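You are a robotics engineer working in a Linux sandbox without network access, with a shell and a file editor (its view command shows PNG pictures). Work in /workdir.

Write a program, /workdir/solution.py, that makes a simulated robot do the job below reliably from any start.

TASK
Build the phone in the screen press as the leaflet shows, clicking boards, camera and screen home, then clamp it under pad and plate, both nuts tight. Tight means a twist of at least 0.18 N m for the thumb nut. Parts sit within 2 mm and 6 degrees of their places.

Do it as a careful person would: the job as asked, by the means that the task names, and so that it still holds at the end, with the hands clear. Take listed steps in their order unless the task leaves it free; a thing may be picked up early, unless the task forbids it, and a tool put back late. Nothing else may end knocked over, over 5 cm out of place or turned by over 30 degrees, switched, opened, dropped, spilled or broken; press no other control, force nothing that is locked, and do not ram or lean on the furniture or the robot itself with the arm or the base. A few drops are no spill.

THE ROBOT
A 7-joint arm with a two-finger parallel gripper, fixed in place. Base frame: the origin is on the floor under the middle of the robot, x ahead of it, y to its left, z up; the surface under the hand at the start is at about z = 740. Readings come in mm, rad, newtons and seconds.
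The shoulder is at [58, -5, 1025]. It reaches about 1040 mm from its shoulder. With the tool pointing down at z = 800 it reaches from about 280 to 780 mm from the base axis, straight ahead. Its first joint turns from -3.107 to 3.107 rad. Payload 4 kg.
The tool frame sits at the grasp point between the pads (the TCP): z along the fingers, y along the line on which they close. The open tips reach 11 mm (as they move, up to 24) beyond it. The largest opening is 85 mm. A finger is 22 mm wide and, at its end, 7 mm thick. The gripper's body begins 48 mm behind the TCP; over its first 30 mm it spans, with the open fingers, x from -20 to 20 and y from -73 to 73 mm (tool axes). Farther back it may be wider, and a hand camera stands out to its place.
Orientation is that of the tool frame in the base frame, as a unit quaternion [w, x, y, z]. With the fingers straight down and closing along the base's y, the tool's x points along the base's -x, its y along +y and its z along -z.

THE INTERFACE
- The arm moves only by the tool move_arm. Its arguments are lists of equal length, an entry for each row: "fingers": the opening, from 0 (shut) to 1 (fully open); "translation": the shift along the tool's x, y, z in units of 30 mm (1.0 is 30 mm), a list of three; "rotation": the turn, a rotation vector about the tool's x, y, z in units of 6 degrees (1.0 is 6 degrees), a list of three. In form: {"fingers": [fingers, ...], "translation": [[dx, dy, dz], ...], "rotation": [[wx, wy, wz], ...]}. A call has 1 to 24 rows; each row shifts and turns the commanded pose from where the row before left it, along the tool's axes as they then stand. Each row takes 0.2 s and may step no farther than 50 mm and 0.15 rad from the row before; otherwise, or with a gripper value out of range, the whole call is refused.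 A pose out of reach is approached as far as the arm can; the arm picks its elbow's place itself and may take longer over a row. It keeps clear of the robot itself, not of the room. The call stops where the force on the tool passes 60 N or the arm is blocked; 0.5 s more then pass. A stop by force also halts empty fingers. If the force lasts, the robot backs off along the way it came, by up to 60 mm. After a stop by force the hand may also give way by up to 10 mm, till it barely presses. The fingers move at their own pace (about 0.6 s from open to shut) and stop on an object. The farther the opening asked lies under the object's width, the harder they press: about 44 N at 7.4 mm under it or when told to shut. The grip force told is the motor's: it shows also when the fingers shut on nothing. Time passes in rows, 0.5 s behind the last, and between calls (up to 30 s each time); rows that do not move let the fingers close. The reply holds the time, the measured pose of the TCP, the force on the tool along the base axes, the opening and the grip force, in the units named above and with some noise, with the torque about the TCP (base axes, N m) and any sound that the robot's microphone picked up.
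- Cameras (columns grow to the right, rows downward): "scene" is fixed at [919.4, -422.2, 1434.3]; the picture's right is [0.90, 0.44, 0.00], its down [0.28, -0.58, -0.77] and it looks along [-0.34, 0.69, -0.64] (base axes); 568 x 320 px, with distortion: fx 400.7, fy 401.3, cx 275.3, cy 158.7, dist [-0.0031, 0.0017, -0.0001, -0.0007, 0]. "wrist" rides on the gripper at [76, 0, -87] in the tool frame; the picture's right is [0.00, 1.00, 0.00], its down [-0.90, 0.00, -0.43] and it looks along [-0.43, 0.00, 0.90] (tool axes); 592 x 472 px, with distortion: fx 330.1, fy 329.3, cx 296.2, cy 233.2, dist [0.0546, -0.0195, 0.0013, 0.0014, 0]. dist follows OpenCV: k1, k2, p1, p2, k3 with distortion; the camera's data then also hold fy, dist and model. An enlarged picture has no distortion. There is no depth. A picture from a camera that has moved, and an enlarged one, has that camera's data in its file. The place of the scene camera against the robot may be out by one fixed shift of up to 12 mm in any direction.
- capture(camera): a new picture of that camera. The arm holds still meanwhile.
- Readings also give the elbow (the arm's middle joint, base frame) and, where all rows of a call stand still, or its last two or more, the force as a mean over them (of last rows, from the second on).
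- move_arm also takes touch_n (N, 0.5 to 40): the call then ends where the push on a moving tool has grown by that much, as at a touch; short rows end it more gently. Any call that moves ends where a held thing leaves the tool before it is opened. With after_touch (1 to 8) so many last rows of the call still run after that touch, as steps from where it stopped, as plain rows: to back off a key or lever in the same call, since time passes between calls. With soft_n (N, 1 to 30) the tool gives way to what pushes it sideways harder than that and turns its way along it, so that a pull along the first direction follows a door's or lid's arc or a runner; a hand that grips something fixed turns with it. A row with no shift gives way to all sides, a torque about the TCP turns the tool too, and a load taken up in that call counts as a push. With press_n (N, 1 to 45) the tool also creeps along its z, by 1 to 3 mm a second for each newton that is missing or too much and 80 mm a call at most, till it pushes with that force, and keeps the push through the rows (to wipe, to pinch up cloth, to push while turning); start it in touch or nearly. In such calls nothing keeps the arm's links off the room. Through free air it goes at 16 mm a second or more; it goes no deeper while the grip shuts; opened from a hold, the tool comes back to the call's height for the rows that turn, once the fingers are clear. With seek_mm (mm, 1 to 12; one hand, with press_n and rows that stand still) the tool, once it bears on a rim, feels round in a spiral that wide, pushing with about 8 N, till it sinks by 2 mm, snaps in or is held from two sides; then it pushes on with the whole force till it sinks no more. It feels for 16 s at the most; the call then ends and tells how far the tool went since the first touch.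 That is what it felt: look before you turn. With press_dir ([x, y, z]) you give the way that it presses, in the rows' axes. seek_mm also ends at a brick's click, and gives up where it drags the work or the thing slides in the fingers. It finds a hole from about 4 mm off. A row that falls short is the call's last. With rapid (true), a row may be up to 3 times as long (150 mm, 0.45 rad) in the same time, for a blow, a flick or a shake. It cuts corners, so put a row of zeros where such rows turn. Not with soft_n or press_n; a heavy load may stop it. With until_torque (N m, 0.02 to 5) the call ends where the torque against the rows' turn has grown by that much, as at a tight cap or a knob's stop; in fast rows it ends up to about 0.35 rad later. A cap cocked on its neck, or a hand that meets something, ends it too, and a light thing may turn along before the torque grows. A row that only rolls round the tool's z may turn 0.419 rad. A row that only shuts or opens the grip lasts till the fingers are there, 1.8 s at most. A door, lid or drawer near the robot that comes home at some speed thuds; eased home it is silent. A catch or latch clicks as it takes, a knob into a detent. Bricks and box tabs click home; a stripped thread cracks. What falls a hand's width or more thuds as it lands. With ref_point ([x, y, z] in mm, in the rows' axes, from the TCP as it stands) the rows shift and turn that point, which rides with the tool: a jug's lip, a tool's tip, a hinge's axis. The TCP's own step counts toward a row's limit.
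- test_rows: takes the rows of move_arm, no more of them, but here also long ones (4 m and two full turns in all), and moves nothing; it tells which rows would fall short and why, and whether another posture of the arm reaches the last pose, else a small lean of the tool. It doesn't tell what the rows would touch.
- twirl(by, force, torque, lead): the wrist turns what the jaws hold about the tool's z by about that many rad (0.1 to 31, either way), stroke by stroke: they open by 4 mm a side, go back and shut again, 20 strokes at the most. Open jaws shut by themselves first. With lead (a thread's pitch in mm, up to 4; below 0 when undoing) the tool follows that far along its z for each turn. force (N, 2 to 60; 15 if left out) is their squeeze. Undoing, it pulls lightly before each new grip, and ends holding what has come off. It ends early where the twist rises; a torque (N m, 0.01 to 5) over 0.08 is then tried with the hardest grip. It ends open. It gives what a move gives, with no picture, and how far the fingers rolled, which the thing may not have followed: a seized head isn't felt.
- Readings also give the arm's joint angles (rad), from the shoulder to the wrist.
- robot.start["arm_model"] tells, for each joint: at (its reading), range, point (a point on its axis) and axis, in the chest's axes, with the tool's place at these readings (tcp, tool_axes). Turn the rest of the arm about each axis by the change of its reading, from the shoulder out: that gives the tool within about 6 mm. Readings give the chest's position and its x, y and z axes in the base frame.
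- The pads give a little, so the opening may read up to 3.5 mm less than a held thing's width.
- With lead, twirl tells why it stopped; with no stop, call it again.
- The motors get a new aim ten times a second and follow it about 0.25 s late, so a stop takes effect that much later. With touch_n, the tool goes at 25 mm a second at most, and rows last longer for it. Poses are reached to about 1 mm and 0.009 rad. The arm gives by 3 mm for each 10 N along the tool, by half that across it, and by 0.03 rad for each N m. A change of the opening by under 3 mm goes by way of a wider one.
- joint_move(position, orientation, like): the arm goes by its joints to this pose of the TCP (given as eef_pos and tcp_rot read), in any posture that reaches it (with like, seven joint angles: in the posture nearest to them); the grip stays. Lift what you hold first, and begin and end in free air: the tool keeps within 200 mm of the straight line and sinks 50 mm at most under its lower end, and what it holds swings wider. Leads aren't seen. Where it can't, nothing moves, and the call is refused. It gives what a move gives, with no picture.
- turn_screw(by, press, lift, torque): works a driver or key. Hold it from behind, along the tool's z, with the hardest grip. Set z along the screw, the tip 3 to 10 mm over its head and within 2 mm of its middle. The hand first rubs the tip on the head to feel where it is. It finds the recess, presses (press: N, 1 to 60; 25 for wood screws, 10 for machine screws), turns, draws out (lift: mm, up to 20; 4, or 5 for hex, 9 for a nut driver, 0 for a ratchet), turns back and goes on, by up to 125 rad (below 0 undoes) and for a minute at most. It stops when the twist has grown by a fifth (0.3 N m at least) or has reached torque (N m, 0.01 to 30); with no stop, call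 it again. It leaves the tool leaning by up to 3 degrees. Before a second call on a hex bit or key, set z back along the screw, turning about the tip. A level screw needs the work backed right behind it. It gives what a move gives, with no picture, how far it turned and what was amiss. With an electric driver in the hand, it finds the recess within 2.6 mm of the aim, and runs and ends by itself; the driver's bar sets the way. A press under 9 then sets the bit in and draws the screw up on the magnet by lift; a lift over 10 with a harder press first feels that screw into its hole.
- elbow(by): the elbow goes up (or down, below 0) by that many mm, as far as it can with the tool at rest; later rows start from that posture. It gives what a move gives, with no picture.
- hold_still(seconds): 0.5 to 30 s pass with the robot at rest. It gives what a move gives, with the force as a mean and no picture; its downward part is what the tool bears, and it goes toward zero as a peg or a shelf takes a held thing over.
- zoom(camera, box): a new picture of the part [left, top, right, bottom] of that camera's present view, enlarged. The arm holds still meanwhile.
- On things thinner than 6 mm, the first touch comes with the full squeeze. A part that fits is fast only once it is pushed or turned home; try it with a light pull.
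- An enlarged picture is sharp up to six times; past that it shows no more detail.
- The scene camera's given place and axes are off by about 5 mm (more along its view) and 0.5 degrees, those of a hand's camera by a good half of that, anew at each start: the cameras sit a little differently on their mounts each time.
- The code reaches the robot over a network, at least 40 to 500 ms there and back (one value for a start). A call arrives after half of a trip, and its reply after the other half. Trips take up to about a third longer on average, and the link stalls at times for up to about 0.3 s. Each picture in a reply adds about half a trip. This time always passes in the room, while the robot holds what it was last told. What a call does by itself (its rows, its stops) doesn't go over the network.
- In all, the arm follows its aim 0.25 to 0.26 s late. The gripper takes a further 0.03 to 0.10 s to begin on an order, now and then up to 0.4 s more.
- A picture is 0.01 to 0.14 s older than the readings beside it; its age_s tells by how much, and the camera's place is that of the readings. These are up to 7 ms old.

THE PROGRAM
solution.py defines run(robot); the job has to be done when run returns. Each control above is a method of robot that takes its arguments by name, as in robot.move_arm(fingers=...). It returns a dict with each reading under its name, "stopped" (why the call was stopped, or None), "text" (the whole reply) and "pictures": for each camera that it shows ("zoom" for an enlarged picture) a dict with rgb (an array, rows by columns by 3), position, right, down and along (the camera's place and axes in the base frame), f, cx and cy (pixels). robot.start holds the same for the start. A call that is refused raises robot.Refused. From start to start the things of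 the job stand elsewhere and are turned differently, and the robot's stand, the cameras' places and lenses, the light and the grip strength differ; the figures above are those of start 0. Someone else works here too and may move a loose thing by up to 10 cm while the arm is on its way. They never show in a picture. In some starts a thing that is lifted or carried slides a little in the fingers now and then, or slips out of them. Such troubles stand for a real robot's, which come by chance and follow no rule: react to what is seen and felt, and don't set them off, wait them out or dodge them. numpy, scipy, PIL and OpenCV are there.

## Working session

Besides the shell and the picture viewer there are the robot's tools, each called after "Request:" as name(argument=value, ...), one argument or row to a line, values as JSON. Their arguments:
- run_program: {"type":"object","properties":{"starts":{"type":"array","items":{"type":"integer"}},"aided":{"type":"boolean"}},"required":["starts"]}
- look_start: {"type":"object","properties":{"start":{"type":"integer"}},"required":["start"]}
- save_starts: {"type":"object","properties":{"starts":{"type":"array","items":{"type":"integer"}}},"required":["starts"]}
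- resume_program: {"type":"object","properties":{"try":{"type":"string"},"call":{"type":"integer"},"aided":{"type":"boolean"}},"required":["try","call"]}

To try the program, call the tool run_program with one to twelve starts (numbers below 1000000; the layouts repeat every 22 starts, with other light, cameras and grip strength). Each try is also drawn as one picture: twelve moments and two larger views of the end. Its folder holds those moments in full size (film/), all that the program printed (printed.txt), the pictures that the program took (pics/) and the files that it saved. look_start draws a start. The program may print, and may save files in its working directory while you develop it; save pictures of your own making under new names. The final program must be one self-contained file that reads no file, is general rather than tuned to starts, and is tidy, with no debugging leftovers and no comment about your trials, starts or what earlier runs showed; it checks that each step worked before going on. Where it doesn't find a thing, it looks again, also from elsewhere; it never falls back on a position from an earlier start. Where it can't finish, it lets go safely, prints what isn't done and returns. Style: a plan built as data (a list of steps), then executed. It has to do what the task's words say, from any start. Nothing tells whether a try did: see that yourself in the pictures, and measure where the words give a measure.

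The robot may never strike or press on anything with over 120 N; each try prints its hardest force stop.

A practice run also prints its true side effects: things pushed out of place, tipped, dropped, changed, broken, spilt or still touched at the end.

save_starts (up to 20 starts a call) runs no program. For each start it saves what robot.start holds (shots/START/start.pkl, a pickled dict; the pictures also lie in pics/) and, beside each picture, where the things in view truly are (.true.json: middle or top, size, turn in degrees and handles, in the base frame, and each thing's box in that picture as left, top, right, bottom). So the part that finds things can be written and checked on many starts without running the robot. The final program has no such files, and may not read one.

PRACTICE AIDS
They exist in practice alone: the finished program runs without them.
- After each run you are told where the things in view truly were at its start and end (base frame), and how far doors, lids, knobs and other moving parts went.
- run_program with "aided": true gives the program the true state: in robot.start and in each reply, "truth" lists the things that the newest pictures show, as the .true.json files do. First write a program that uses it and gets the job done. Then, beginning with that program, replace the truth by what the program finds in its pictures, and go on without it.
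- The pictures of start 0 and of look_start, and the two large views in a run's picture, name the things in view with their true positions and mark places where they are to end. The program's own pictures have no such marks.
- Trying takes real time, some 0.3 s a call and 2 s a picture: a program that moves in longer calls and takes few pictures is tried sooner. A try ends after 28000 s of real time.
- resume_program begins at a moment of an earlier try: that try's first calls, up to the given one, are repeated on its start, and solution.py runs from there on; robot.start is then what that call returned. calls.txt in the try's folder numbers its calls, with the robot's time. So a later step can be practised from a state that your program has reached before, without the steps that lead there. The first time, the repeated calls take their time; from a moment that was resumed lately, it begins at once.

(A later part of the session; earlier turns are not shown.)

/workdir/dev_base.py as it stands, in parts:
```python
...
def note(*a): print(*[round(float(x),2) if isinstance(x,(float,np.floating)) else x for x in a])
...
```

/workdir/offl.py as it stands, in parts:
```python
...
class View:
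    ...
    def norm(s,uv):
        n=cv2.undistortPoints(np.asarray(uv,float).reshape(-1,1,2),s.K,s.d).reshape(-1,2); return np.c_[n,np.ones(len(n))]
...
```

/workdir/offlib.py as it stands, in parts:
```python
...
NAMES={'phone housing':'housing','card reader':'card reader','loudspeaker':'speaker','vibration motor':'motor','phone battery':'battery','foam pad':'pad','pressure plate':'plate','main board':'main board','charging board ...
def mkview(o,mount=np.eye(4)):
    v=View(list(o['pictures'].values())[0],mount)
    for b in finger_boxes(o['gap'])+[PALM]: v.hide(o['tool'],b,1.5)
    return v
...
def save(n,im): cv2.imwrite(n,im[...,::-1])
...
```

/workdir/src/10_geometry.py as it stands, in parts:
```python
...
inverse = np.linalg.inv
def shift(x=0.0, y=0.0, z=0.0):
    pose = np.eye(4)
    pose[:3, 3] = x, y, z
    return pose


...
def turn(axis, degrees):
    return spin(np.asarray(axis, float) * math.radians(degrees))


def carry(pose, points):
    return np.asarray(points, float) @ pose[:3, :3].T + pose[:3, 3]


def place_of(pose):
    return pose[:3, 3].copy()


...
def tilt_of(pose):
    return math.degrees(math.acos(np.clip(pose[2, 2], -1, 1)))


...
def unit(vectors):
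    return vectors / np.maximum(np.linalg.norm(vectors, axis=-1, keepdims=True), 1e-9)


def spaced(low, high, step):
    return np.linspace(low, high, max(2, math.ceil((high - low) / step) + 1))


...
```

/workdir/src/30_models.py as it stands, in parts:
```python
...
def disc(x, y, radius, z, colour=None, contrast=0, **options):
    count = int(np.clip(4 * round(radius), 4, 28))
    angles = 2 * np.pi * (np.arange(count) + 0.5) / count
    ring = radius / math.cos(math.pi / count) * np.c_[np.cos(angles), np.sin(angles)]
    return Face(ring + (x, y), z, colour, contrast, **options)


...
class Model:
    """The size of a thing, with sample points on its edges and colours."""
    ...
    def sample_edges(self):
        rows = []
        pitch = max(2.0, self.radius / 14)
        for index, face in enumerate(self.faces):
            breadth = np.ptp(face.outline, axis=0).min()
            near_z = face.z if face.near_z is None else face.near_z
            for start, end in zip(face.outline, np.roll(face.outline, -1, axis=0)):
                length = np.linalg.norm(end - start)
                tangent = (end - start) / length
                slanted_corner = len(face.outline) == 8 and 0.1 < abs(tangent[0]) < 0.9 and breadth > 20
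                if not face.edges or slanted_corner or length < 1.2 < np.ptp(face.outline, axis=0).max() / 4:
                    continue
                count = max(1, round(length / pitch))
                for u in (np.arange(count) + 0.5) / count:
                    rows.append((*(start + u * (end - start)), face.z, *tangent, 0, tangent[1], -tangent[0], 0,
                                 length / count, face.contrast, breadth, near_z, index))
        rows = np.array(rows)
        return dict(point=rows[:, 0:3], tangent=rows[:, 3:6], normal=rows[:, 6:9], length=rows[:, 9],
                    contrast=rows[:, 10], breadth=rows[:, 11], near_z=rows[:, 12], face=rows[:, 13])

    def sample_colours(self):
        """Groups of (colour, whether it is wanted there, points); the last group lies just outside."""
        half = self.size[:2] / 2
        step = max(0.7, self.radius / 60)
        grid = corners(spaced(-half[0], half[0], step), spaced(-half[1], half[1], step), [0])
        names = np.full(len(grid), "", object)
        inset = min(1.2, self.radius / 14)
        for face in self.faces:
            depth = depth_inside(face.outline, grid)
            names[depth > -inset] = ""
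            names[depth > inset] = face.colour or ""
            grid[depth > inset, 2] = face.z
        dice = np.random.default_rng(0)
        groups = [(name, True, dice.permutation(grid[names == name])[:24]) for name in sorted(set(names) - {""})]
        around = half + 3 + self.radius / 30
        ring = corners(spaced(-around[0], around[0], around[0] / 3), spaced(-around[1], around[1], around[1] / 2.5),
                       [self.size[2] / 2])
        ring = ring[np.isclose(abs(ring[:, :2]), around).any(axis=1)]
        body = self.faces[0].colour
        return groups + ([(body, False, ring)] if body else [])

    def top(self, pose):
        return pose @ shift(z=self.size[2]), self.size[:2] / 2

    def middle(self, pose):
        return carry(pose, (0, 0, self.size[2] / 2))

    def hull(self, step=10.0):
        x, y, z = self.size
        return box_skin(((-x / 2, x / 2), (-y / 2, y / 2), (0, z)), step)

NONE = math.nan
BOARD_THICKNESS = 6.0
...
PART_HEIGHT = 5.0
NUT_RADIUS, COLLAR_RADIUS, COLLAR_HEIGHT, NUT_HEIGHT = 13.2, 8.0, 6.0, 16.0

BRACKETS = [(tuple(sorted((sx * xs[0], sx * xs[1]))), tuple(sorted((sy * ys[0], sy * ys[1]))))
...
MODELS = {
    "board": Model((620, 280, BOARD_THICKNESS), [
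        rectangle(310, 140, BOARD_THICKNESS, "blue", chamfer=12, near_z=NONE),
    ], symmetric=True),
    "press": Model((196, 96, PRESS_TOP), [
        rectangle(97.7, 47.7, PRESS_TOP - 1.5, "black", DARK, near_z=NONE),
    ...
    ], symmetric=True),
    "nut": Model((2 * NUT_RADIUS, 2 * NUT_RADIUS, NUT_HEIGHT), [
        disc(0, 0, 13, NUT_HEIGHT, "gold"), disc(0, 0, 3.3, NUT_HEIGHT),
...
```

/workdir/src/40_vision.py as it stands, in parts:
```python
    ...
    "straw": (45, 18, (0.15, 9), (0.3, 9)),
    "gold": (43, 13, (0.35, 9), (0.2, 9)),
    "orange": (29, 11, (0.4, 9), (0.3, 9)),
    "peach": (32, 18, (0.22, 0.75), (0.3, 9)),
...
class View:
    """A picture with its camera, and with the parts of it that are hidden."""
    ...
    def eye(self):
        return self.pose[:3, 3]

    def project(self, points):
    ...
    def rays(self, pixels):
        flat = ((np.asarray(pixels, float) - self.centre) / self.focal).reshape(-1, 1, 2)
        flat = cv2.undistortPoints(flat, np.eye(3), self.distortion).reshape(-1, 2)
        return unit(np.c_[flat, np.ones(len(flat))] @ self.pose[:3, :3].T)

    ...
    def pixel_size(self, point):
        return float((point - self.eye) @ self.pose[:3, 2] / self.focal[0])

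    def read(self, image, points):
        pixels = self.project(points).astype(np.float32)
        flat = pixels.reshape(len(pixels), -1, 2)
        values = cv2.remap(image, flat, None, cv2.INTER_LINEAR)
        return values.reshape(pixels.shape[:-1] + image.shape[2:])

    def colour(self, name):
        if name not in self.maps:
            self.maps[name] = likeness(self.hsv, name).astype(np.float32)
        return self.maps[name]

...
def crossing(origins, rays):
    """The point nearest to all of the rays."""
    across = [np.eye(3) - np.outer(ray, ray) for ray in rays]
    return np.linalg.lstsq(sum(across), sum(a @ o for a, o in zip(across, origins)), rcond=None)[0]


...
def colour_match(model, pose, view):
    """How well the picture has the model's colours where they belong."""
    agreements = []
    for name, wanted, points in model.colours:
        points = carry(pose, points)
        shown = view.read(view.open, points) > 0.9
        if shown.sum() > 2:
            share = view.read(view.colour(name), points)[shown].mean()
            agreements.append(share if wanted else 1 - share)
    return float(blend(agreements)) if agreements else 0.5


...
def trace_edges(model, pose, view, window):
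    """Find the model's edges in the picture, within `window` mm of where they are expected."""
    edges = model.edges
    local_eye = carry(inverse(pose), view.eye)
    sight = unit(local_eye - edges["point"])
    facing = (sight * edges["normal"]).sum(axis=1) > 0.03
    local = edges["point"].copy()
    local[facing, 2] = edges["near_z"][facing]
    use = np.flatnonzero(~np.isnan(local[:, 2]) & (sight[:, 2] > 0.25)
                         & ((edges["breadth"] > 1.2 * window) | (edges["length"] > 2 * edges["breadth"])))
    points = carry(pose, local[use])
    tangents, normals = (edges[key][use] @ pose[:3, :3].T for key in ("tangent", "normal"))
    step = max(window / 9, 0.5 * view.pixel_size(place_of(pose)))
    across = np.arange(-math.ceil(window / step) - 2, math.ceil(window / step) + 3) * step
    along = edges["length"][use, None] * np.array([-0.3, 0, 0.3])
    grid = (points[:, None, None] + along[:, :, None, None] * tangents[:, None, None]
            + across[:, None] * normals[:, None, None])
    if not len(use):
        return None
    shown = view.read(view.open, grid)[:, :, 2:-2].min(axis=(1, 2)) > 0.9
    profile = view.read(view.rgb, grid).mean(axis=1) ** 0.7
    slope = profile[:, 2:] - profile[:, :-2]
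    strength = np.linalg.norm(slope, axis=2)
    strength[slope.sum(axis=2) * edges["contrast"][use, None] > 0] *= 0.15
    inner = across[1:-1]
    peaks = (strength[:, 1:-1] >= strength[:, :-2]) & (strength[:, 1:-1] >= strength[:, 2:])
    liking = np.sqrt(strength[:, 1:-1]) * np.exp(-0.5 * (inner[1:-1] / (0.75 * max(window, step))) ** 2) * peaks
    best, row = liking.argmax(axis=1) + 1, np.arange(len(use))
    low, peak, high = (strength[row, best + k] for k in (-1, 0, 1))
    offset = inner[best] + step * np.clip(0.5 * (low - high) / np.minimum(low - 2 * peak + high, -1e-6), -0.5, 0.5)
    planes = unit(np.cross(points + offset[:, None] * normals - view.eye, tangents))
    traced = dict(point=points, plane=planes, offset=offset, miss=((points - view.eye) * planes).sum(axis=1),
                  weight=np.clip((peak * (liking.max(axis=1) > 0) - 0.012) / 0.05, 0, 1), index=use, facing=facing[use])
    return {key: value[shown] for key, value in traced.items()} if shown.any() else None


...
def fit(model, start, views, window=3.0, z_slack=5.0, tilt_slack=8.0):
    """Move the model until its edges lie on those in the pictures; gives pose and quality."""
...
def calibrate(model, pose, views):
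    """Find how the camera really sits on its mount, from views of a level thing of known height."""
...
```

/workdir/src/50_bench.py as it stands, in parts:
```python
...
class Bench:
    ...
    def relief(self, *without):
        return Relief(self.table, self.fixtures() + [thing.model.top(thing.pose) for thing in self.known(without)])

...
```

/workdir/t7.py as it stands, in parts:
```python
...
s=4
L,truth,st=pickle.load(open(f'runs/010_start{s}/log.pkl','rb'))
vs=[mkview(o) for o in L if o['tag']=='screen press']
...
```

Request:
run_program(
  starts=[4],
  aided=true,
)

```text
start 4: the program ran to its end; ended at 681 s after 340 calls; force stops 0; side effects: none; picture: runs/016_start4/film.png
truly, at the start (base frame, mm): phone housing middle [467.0, 523.0, 749.0], turned -45.0 degrees; card reader middle [651.0, 78.0, 756.0], turned -45.0 degrees; loudspeaker middle [636.0, 170.0, 756.0], turned -45.0 degrees; vibration motor middle [672.0, 134.0, 756.0], turned -45.0 degrees; phone battery middle [351.0, 329.0, 751.0], turned -15.0 degrees; foam pad middle [849.0, 203.0, 750.0], turned -123.0 degrees; pressure plate middle [484.0, 251.0, 757.0], turned -45.0 degrees; main board middle [210.0, 491.0, 743.0], turned -43.0 degrees; charging board middle [580.0, 148.0, 756.0], turned -45.0 degrees; selfie camera middle [615.0, 113.0, 756.0], turned -45.0 degrees; new screen middle [404.0, 461.0, 753.0], turned -45.0 degrees; thumb nut middle [651.0, 215.0, 754.0], turned -88.0 degrees; thumb nut middle [780.0, 293.0, 751.0], turned -167.0 degrees; blue job board middle [548.0, 315.0, 746.0], turned -45.0 degrees; screen press middle [576.0, 343.0, 773.0], turned -45.0 degrees
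truly, at the end (base frame, mm): phone housing middle [576.0, 343.0, 769.0], turned -45.0 degrees; card reader middle [650.0, 78.0, 756.0], turned -45.0 degrees; loudspeaker middle [636.0, 170.0, 756.0], turned -45.0 degrees; vibration motor middle [672.0, 134.0, 756.0], turned -45.0 degrees; phone battery middle [350.0, 328.0, 751.0], turned -15.0 degrees; foam pad middle [576.0, 344.0, 780.0], turned 135.0 degrees; pressure plate middle [579.0, 342.0, 801.0], turned -46.0 degrees; main board middle [210.0, 491.0, 743.0], turned -43.0 degrees; charging board middle [580.0, 148.0, 756.0], turned -45.0 degrees; selfie camera middle [615.0, 113.0, 756.0], turned -45.0 degrees; new screen middle [576.0, 343.0, 774.0], turned -45.0 degrees; thumb nut middle [634.0, 285.0, 796.0], turned 58.0 degrees; thumb nut middle [780.0, 295.0, 751.0], turned -169.0 degrees; screen press middle [577.0, 343.0, 773.0], turned -45.0 degrees; blue job board middle [548.0, 315.0, 746.0], turned -45.0 degrees; screen leaflet middle [683.0, 577.0, 873.0], turned -39.0 degrees
3 0.22 0.06] [-0.7  0.1  0.7]
   snaps 1
pad seen [292.1   94.38 -20.82] yaw 102.3 tilt 0.4 q 0.94
pick pad q 0.75 moved [-0.16  0.24 -0.  ]
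   closed 52.1 19.7 [ 0.43  0.   -0.28] [ 0.11 -0.18 -0.12]
pad seen [-177.81   34.55  -20.39] yaw 0.3 tilt 0.1 q 0.85
   plan room 2.0 [ 0.    0.   22.58] yaw 180.0 tilt 180.0
pick pad q 0.81 moved [-0.51  1.05 -0.  ]
   closed 51.9 20.0 [-0.16 -0.   -0.51] [-0.1   0.23  0.18]
   gauge q 0.88 [ 0.21 -0.34  0.03 -0.12 -0.44 -0.09]
   down [-0.08 -0.09  0.27] [-0.6  0.2  0.3]
pad seen [ 0.6   0.02 10.38] yaw -0.1 tilt 3.9 q 0.74
plate seen [   0.06 -129.75  -13.06] yaw -0.0 tilt 1.3 q 0.82
   plan room 2.0 [ 0.    0.   23.29] yaw 180.0 tilt 180.0
pick plate q 0.63 moved [ 0.43  0.42 -0.  ]
   closed 48.2 22.2 [ 0.49 -0.    0.27] [-0.73 -0.37  0.04]
   gauge q 0.75 [ 0.31 -0.18  0.04 -0.1  -0.2  -0.04]
   down [-0.13  0.12 -0.14] [-0.1 -0.8 -1.4]
plate seen [ 0.06 -0.55 17.79] yaw 179.9 tilt 0.6 q 0.83
[142.88 -37.59 -19.94] yaw -42.9 tilt 0.0 0.7586700740563365
pick nut 1 q 0.9 moved [ 0.4  -0.26  0.  ]
   closed 26.8 22.3 [-0.11 -0.   -0.24] [-0.06  0.18  0.04]
   gauge q 0.85 [-0.7  -0.17 -0.01  0.24 -0.9  -0.08]
down [81.48 -0.23 32.06] yaw 0.2 tilt 0.1 [ 0.5 -0.1  0.1]
twirl [81.86  2.2  31.2 ] yaw -179.7 tilt 2.2 40.8 [ 0.14  0.13 -0.11] [0.0, 0.0, -0.01] -2.567 fingers rolled: 6.283 | strokes: 3
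nut [82.09  0.27 31.47] yaw -179.7 tilt 0.3 0.8
press [ 0.18 -0.21  0.  ] yaw 0.0 tilt 0.0 0.623466121380808
twirl [82.07  1.58 28.58] yaw 169.3 tilt 1.4 40.6 [-0.13  0.01  0.06] [-0.01, 0.0, 0.01] -2.733 fingers rolled: 15.882 | strokes: 6
nut [82.02  0.16 28.63] yaw 169.3 tilt 0.8 0.82
press [ 0.24 -0.23  0.  ] yaw 0.0 tilt 0.0 0.6638158054644909
twirl [82.46  2.34 27.08] yaw 170.1 tilt 1.5 40.7 [-0.19  0.06 -0.04] [0.0, -0.01, -0.01] -2.723 fingers rolled: 15.882 | strokes: 6
nut [82.16  0.16 26.22] yaw 170.1 tilt 0.7 0.8
press [ 0.24 -0.2   0.  ] yaw -0.0 tilt 0.0 0.6807342525403214
twirl [82.48  1.38 24.27] yaw 160.2 tilt 1.0 38.4 [ 0.26 -0.25 -0.09] [-0.01, 0.01, 0.02] -2.887 fingers rolled: 16.057 | strokes: 6
nut [82.32 -0.2  23.53] yaw 160.2 tilt 0.9 0.8
press [ 0.44 -0.11  0.  ] yaw -0.0 tilt 0.0 0.5114205473863915
twirl [81.93  1.46 23.67] yaw -146.5 tilt 0.8 40.4 [-0.09  0.07 -0.07] [0.02, 0.0, 0.02] -2.039 fingers rolled: 6.091 | strokes: 4 | stopped: the twist at the wrist rose to the torque asked for
nut [82.45  0.02 22.8 ] yaw -146.5 tilt 0.8 0.8
press [ 0.58 -0.14  0.  ] yaw -0.1 tilt 0.0 0.6214498009668
```

```bash
cd /workdir && grep -A30 "^pick nut" runs/016_start4/printed.txt | cut -c1-500 | head -9
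```

```text
pick nut 1 q 0.9 moved [ 0.4  -0.26  0.  ]
   closed 26.8 22.3 [-0.11 -0.   -0.24] [-0.06  0.18  0.04]
   gauge q 0.85 [-0.7  -0.17 -0.01  0.24 -0.9  -0.08]
down [81.48 -0.23 32.06] yaw 0.2 tilt 0.1 [ 0.5 -0.1  0.1]
twirl [81.86  2.2  31.2 ] yaw -179.7 tilt 2.2 40.8 [ 0.14  0.13 -0.11] [0.0, 0.0, -0.01] -2.567 fingers rolled: 6.283 | strokes: 3
nut [82.09  0.27 31.47] yaw -179.7 tilt 0.3 0.8
press [ 0.18 -0.21  0.  ] yaw 0.0 tilt 0.0 0.623466121380808
twirl [82.07  1.58 28.58] yaw 169.3 tilt 1.4 40.6 [-0.13  0.01  0.06] [-0.01, 0.0, 0.01] -2.733 fingers rolled: 15.882 | strokes: 6
nut [82.02  0.16 28.63] yaw 169.3 tilt 0.8 0.82
```

```bash
cd /workdir
cat > t8.py <<'E'
from offlib import *
ims=[]
for s in (2,4,5,6,8,9):
    L,truth,st=pickle.load(open(f'runs/010_start{s}/log.pkl','rb'))
    for o in L:
        if o['tag']=='thumb nut':
            im=cv2.resize(o['pictures']['zoom']['rgb'][86:386,146:446],(220,220),interpolation=cv2.INTER_AREA).copy(); cv2.putText(im,f"s{s} t{o['thing']['tilt']} z{o['thing']['foot_top_z']}",(2,12),0,.4,(255,0,0)); ims.append(im)
while len(ims)%6: ims.append(ims[0]*0)
save('v/a.png',np.vstack([np.hstack(ims[i:i+6]) for i in range(0,len(ims),6)]))
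E
python3 t8.py
```

```text
(no output)
```

View /workdir/v/a.png

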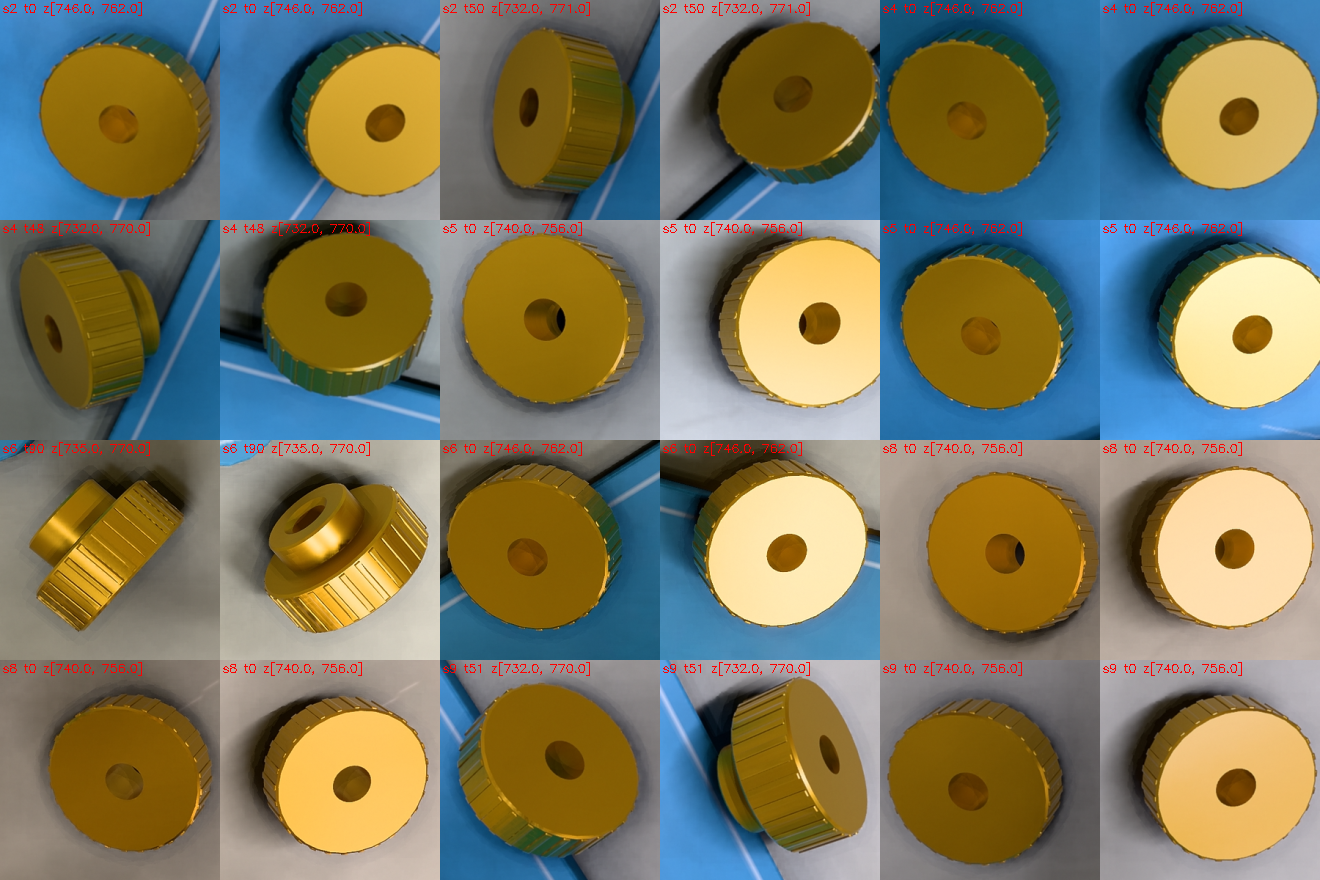

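```bash
cd /workdir && python3 - <<'E'
s=open('src/30_models.py').read()
s=s.replace('''    def sample_colours(self):''','''    def edges_seen_from(self, eye, window):
        """The edges that show from there and are coarse enough for a search window that wide."""
        edges = dict(self.edges)
        sight = unit(eye - edges["point"])
        facing = (sight * edges["normal"]).sum(axis=1) > 0.03
        edges["point"] = np.c_[edges["point"][:, :2], np.where(facing, edges["near_z"], edges["point"][:, 2])]
        use = (~np.isnan(edges["point"][:, 2]) & (sight[:, 2] > 0.25)
               & ((edges["breadth"] > 1.2 * window) | (edges["length"] > 2 * edges["breadth"])))
        return {key: value[use] for key, value in edges.items()}

    def sample_colours(self):''')
s=s.replace('''    def top(self, pose):
        return pose @ shift(z=self.size[2]), self.size[:2] / 2
''','''    def top(self, pose):
        """The box that stands for the thing in a relief."""
        if tilt_of(pose) < 30:
            return pose @ shift(z=self.size[2]), self.size[:2] / 2
        frame = shift(*self.middle(pose)) @ turn(Z, math.degrees(math.atan2(pose[1, 2], pose[0, 2])))
        points = carry(inverse(frame) @ pose, self.hull())
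        return frame @ shift(z=points[:, 2].max()), abs(points[:, :2]).max(axis=0)
''')
a=s.index("NONE = math.nan")
s=s[:a]+'''def circle(radius, z, count):
    angles = np.linspace(0, 2 * np.pi, count, endpoint=False)
    return np.c_[radius * np.cos(angles), radius * np.sin(angles), np.full(count, z)]


class Nut(Model):
    """A knurled head on a collar; it may lie any way up."""

    DRUMS = ((13.2, 6.0, 16.0), (8.0, 0.0, 6.0))
    RIMS = ((13.0, 15.8, 36), (13.0, 6.2, 36), (7.9, 0.1, 24), (3.3, 16.0, 16), (3.3, 0.0, 16))

    def __init__(self):
        super().__init__((26.4, 26.4, 16), [disc(0, 0, 13, 16, "gold")], symmetric=True)

    def drums(self):
        return [np.vstack([circle(radius, z, 20) for z in ends]) for radius, *ends in self.DRUMS]

    def hull(self, step=None):
        return np.vstack(self.drums())

    def edges_seen_from(self, eye, window):
        points = np.vstack([circle(*rim) for rim in self.RIMS])
        tangents = unit(np.cross(Z, points))
        for radius, low, high in self.DRUMS:
            for side in (1, -1):
                flank = side * radius * unit(np.cross(Z, eye))
                points = np.vstack([points, flank + np.outer(spaced(low + 1.5, high - 1.5, 2), Z)])
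        tangents = np.vstack([tangents, np.tile(Z, (len(points) - len(tangents), 1))])
        sight = unit(eye - points)
        path = points[:, None] + np.arange(1.0, 30)[:, None] * sight[:, None]
        hidden = np.any([(np.hypot(path[..., 0], path[..., 1]) < radius - 0.3) & (path[..., 2] > low)
                         & (path[..., 2] < high) for radius, low, high in self.DRUMS], axis=(0, 2))
        normals = np.cross(tangents, sight)
        use = ~hidden & (np.linalg.norm(normals, axis=1) > 0.45)
        return dict(point=points[use], tangent=tangents[use], normal=unit(normals[use]),
                    length=np.full(use.sum(), 1.5), contrast=np.zeros(use.sum()))


'''+s[a:]
a=s.index('    "nut": Model(')
s=s[:a]+'''    "nut": Nut(),
}


'''
s=s.replace("NUT_RADIUS, COLLAR_RADIUS, COLLAR_HEIGHT, NUT_HEIGHT = 13.2, 8.0, 6.0, 16.0\n","")
s=s.replace("for index, face in enumerate(self.faces):\n            breadth","for face in self.faces:\n            breadth").replace("breadth, near_z, index))","breadth, near_z))").replace(", near_z=rows[:, 12], face=rows[:, 13])",", near_z=rows[:, 12])")
open('src/30_models.py','w').write(s)

s=open('src/40_vision.py').read()
a=s.index("    edges = model.edges\n"); b=s.index("    shown = view.read(view.open, grid)[")
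s=s[:a]+'''    edges = model.edges_seen_from(carry(inverse(pose), view.eye), window)
    if not len(edges["point"]):
        return None
    points = carry(pose, edges["point"])
    tangents, normals = (edges[key] @ pose[:3, :3].T for key in ("tangent", "normal"))
    step = max(window / 9, 0.5 * view.pixel_size(place_of(pose)))
    across = np.arange(-math.ceil(window / step) - 2, math.ceil(window / step) + 3) * step
    along = edges["length"][:, None] * np.array([-0.3, 0, 0.3])
    grid = (points[:, None, None] + along[:, :, None, None] * tangents[:, None, None]
            + across[:, None] * normals[:, None, None])
'''+s[b:]
s=s.replace('edges["contrast"][use, None]','edges["contrast"][:, None]').replace("np.arange(len(use))","np.arange(len(points))").replace(", 0, 1), index=use, facing=facing[use])",", 0, 1))")
s=s.replace('point=points, plane=planes, offset=offset, miss','point=points, plane=planes, miss')
s=s.replace('''    "gold": (43, 13, (0.35, 9), (0.2, 9)),
''','''    "gold": (43, 13, (0.27, 9), (0.15, 9)),
    "brass": (95, 68, (0.2, 9), (0.07, 9)),
''')
s+='''def shadow(nut, pose, view, scale):
    """The outline that a nut would have in the picture, made smaller by `scale`."""
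    mask = np.zeros(view.open[::scale, ::scale].shape, np.uint8)
    for drum in nut.drums():
        pixels = np.clip(view.project(carry(pose, drum)) / scale, -999, 999)
        cv2.fillConvexPoly(mask, cv2.convexHull((pixels * 8).astype(np.int32)), 1, shift=3)
    return mask.astype(np.float32)


def locate_nut(nut, views, guess, reach):
    """Try the nut's outline every way up on the brass in the pictures, then fit its edges."""
    scale, blobs = 4, []
    for view in views:
        brass = cv2.blur(view.colour("brass") * view.open, (scale, scale))[::scale, ::scale] > 0.5
        count, labels, stats, middles = cv2.connectedComponentsWithStats(
            cv2.morphologyEx(brass.astype(np.uint8), cv2.MORPH_OPEN, np.ones((3, 3))))
        pixel = scale * view.pixel_size(nut.middle(guess))
        away = np.linalg.norm(middles - view.project(nut.middle(guess)) / scale, axis=1) * pixel
        fitting = [k for k in range(1, count) if stats[k, 4] * pixel ** 2 > 150 and away[k] < reach + 12]
        if not fitting:
            return guess, 0.0
        blobs.append((labels == min(fitting, key=away.__getitem__)).astype(np.float32))

    def middle_of(masks):
        moments = [cv2.moments(mask) for mask in masks]
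        pixels = [scale * np.array([m["m10"], m["m01"]]) / max(m["m00"], 1) for m in moments]
        return crossing([view.eye for view in views], [view.rays(pixel)[0] for view, pixel in zip(views, pixels)])

    def overlap(pose):
        shares = []
        for view, blob in zip(views, blobs):
            mask = shadow(nut, pose, view, scale) * view.open[::scale, ::scale]
            shares.append((mask * blob).sum() / np.maximum(mask, blob).sum())
        return float(np.mean(shares))

    def placed(tilt, heading):
        pose = shift(*middle) @ turn(Z, heading) @ turn(Y, tilt) @ shift(z=-10)
        return shift(*(middle - middle_of([shadow(nut, pose, view, scale) for view in views]))) @ pose

    middle = middle_of(blobs)
    leaning = [placed(tilt, heading) for tilt in (25, 50, 70, 90, 125) for heading in range(0, 360, 15)]
    starts = [placed(0, 0), placed(180, 0)] + sorted(leaning, key=overlap)[-5:]
    results = [fit(nut, fit(nut, start, views, 2.5, 5, 25)[0], views, 1.2, 5, 25) for start in starts]
    return max(((pose, quality * overlap(pose)) for pose, quality in results), key=lambda result: result[1])


def white_balance(pictures):
    """Gains that make the bench's greys grey."""
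    pixels = np.vstack([picture["rgb"][::4, ::4].reshape(-1, 3) for picture in pictures]).astype(float)
    low, high = pixels.min(axis=1), pixels.max(axis=1)
    greys = pixels[(low > 60) & (high < 245) & (low > 0.62 * high)]
    return 1 / np.median(greys / greys.mean(axis=1, keepdims=True), axis=0) if len(greys) > 200 else np.ones(3)


'''
s=s.replace('''    agreements = []
    for name, wanted, points in model.colours:
        points = carry''','''    if isinstance(model, Nut):
        return float(view.read(view.colour("brass"), carry(pose, circle(8, 11, 16))).mean())
    agreements = []
    for name, wanted, points in model.colours:
        points = carry''')
open('src/40_vision.py','w').write(s)
s=open('offlib.py').read()
s=s.replace('''def mkview(o,mount=np.eye(4)):
    v=View(list(o['pictures'].values())[0],mount)''','''def note(*a): print(*a)
def mkview(o,mount=np.eye(4),gains=np.ones(3)):
    v=View(list(o['pictures'].values())[0],mount,gains)''')
s+='''
def load010(s):
    L,truth,st=pickle.load(open(f'runs/010_start{s}/log.pkl','rb'))
    gains=white_balance([list(o['pictures'].values())[0] for o in L if o['tag']=='screen press'])
    vs=[mkview(o,gains=gains) for o in L if o['tag']=='screen press']
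    t=[t for t in truth if t['name']=='screen press'][0]
    pose,mount=calibrate(MODELS['press'],shift(t['centre'][0],t['centre'][1],746)@turn(Z,-45),vs)
    return L,truth,st,pose,mount,gains
'''
open('offlib.py','w').write(s)
E
cat > t9.py <<'E'
from offlib import *
import time
ims=[]
for s in (1,2,4,5,6,8,9):
    L,truth,st,press,mount,gains=load010(s); print(s,gains)
    for t in truth:
        if t['name']!='thumb nut': continue
        vs=[mkview(o,mount,gains) for o in L if o.get('thing')==t]; m=MODELS['nut']; t0=time.time()
        pose,q=locate_nut(m,vs,shift(t['centre'][0]+4,t['centre'][1]-4,746),15)
        print('  q %.2f'%q,m.middle(pose)-t['centre'],round(tilt_of(pose),1),t['tilt'],'low',round(carry(pose,m.hull())[:,2].min(),1),round(time.time()-t0,1))
        for v in vs:
            im=(np.clip(v.rgb,0,1)*255).astype(np.uint8).copy(); im[...,2]=np.where(v.colour('brass')>.5,im[...,2],255)
            for p in v.project(carry(pose,m.edges_seen_from(carry(inverse(pose),v.eye),1)['point'])): cv2.circle(im,tuple(p.round().astype(int)),2,(255,0,0),-1)
            c=v.project(m.middle(pose)).astype(int); c=np.clip(c,150,(442,322))
            ims.append(cv2.resize(im[c[1]-150:c[1]+150,c[0]-150:c[0]+150],(185,185),interpolation=cv2.INTER_AREA))
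while len(ims)%7: ims.append(ims[0]*0)
save('v/a.png',np.vstack([np.hstack(ims[i:i+7]) for i in range(0,len(ims),7)]))
E
python3 t9.py
```

```text
1 [0.97 1.01 1.02]
  q 0.55 [-0.32 -0.3  -0.44] 1.7 0 low 739.3 0.7
  q 0.52 [-1.17  0.23  0.76] 1.8 0 low 740.5 0.6
2 [1.01 1.01 0.98]
  q 0.52 [-0.72 -0.4  -0.02] 1.7 0 low 745.7 0.6
  q 0.60 [-1.13  0.26 -0.17] 48.0 50 low 740.5 0.6
4 [1.04 0.99 0.97]
  q 0.59 [-0.79 -0.88  1.  ] 1.5 0 low 746.8 0.6
  q 0.62 [-0.12 -0.37  0.89] 47.2 48 low 740.6 0.6
5 [1.04 1.01 0.96]
  q 0.59 [0.71 0.8  0.72] 2.4 0 low 740.4 0.6
  q 0.53 [-0.14  1.59 -0.39] 3.2 0 low 745.2 0.6
6 [0.96 0.99 1.07]
  q 0.63 [-0.68 -0.79  1.14] 91.4 90 low 739.8 0.6
  q 0.57 [-0.18 -0.93  0.92] 0.2 0 low 746.9 0.6
8 [0.93 1.01 1.08]
  q 0.60 [-0.24  0.02  0.69] 1.4 0 low 740.5 0.7
  q 0.62 [-0.79 -0.47  0.05] 3.3 0 low 739.6 0.6
9 [0.99 1.02 0.99]
  q 0.67 [-0.21 -0.63  0.03] 49.1 51 low 739.8 0.6
  q 0.64 [-0.69  0.02  0.13] 1.4 0 low 739.9 0.6
```

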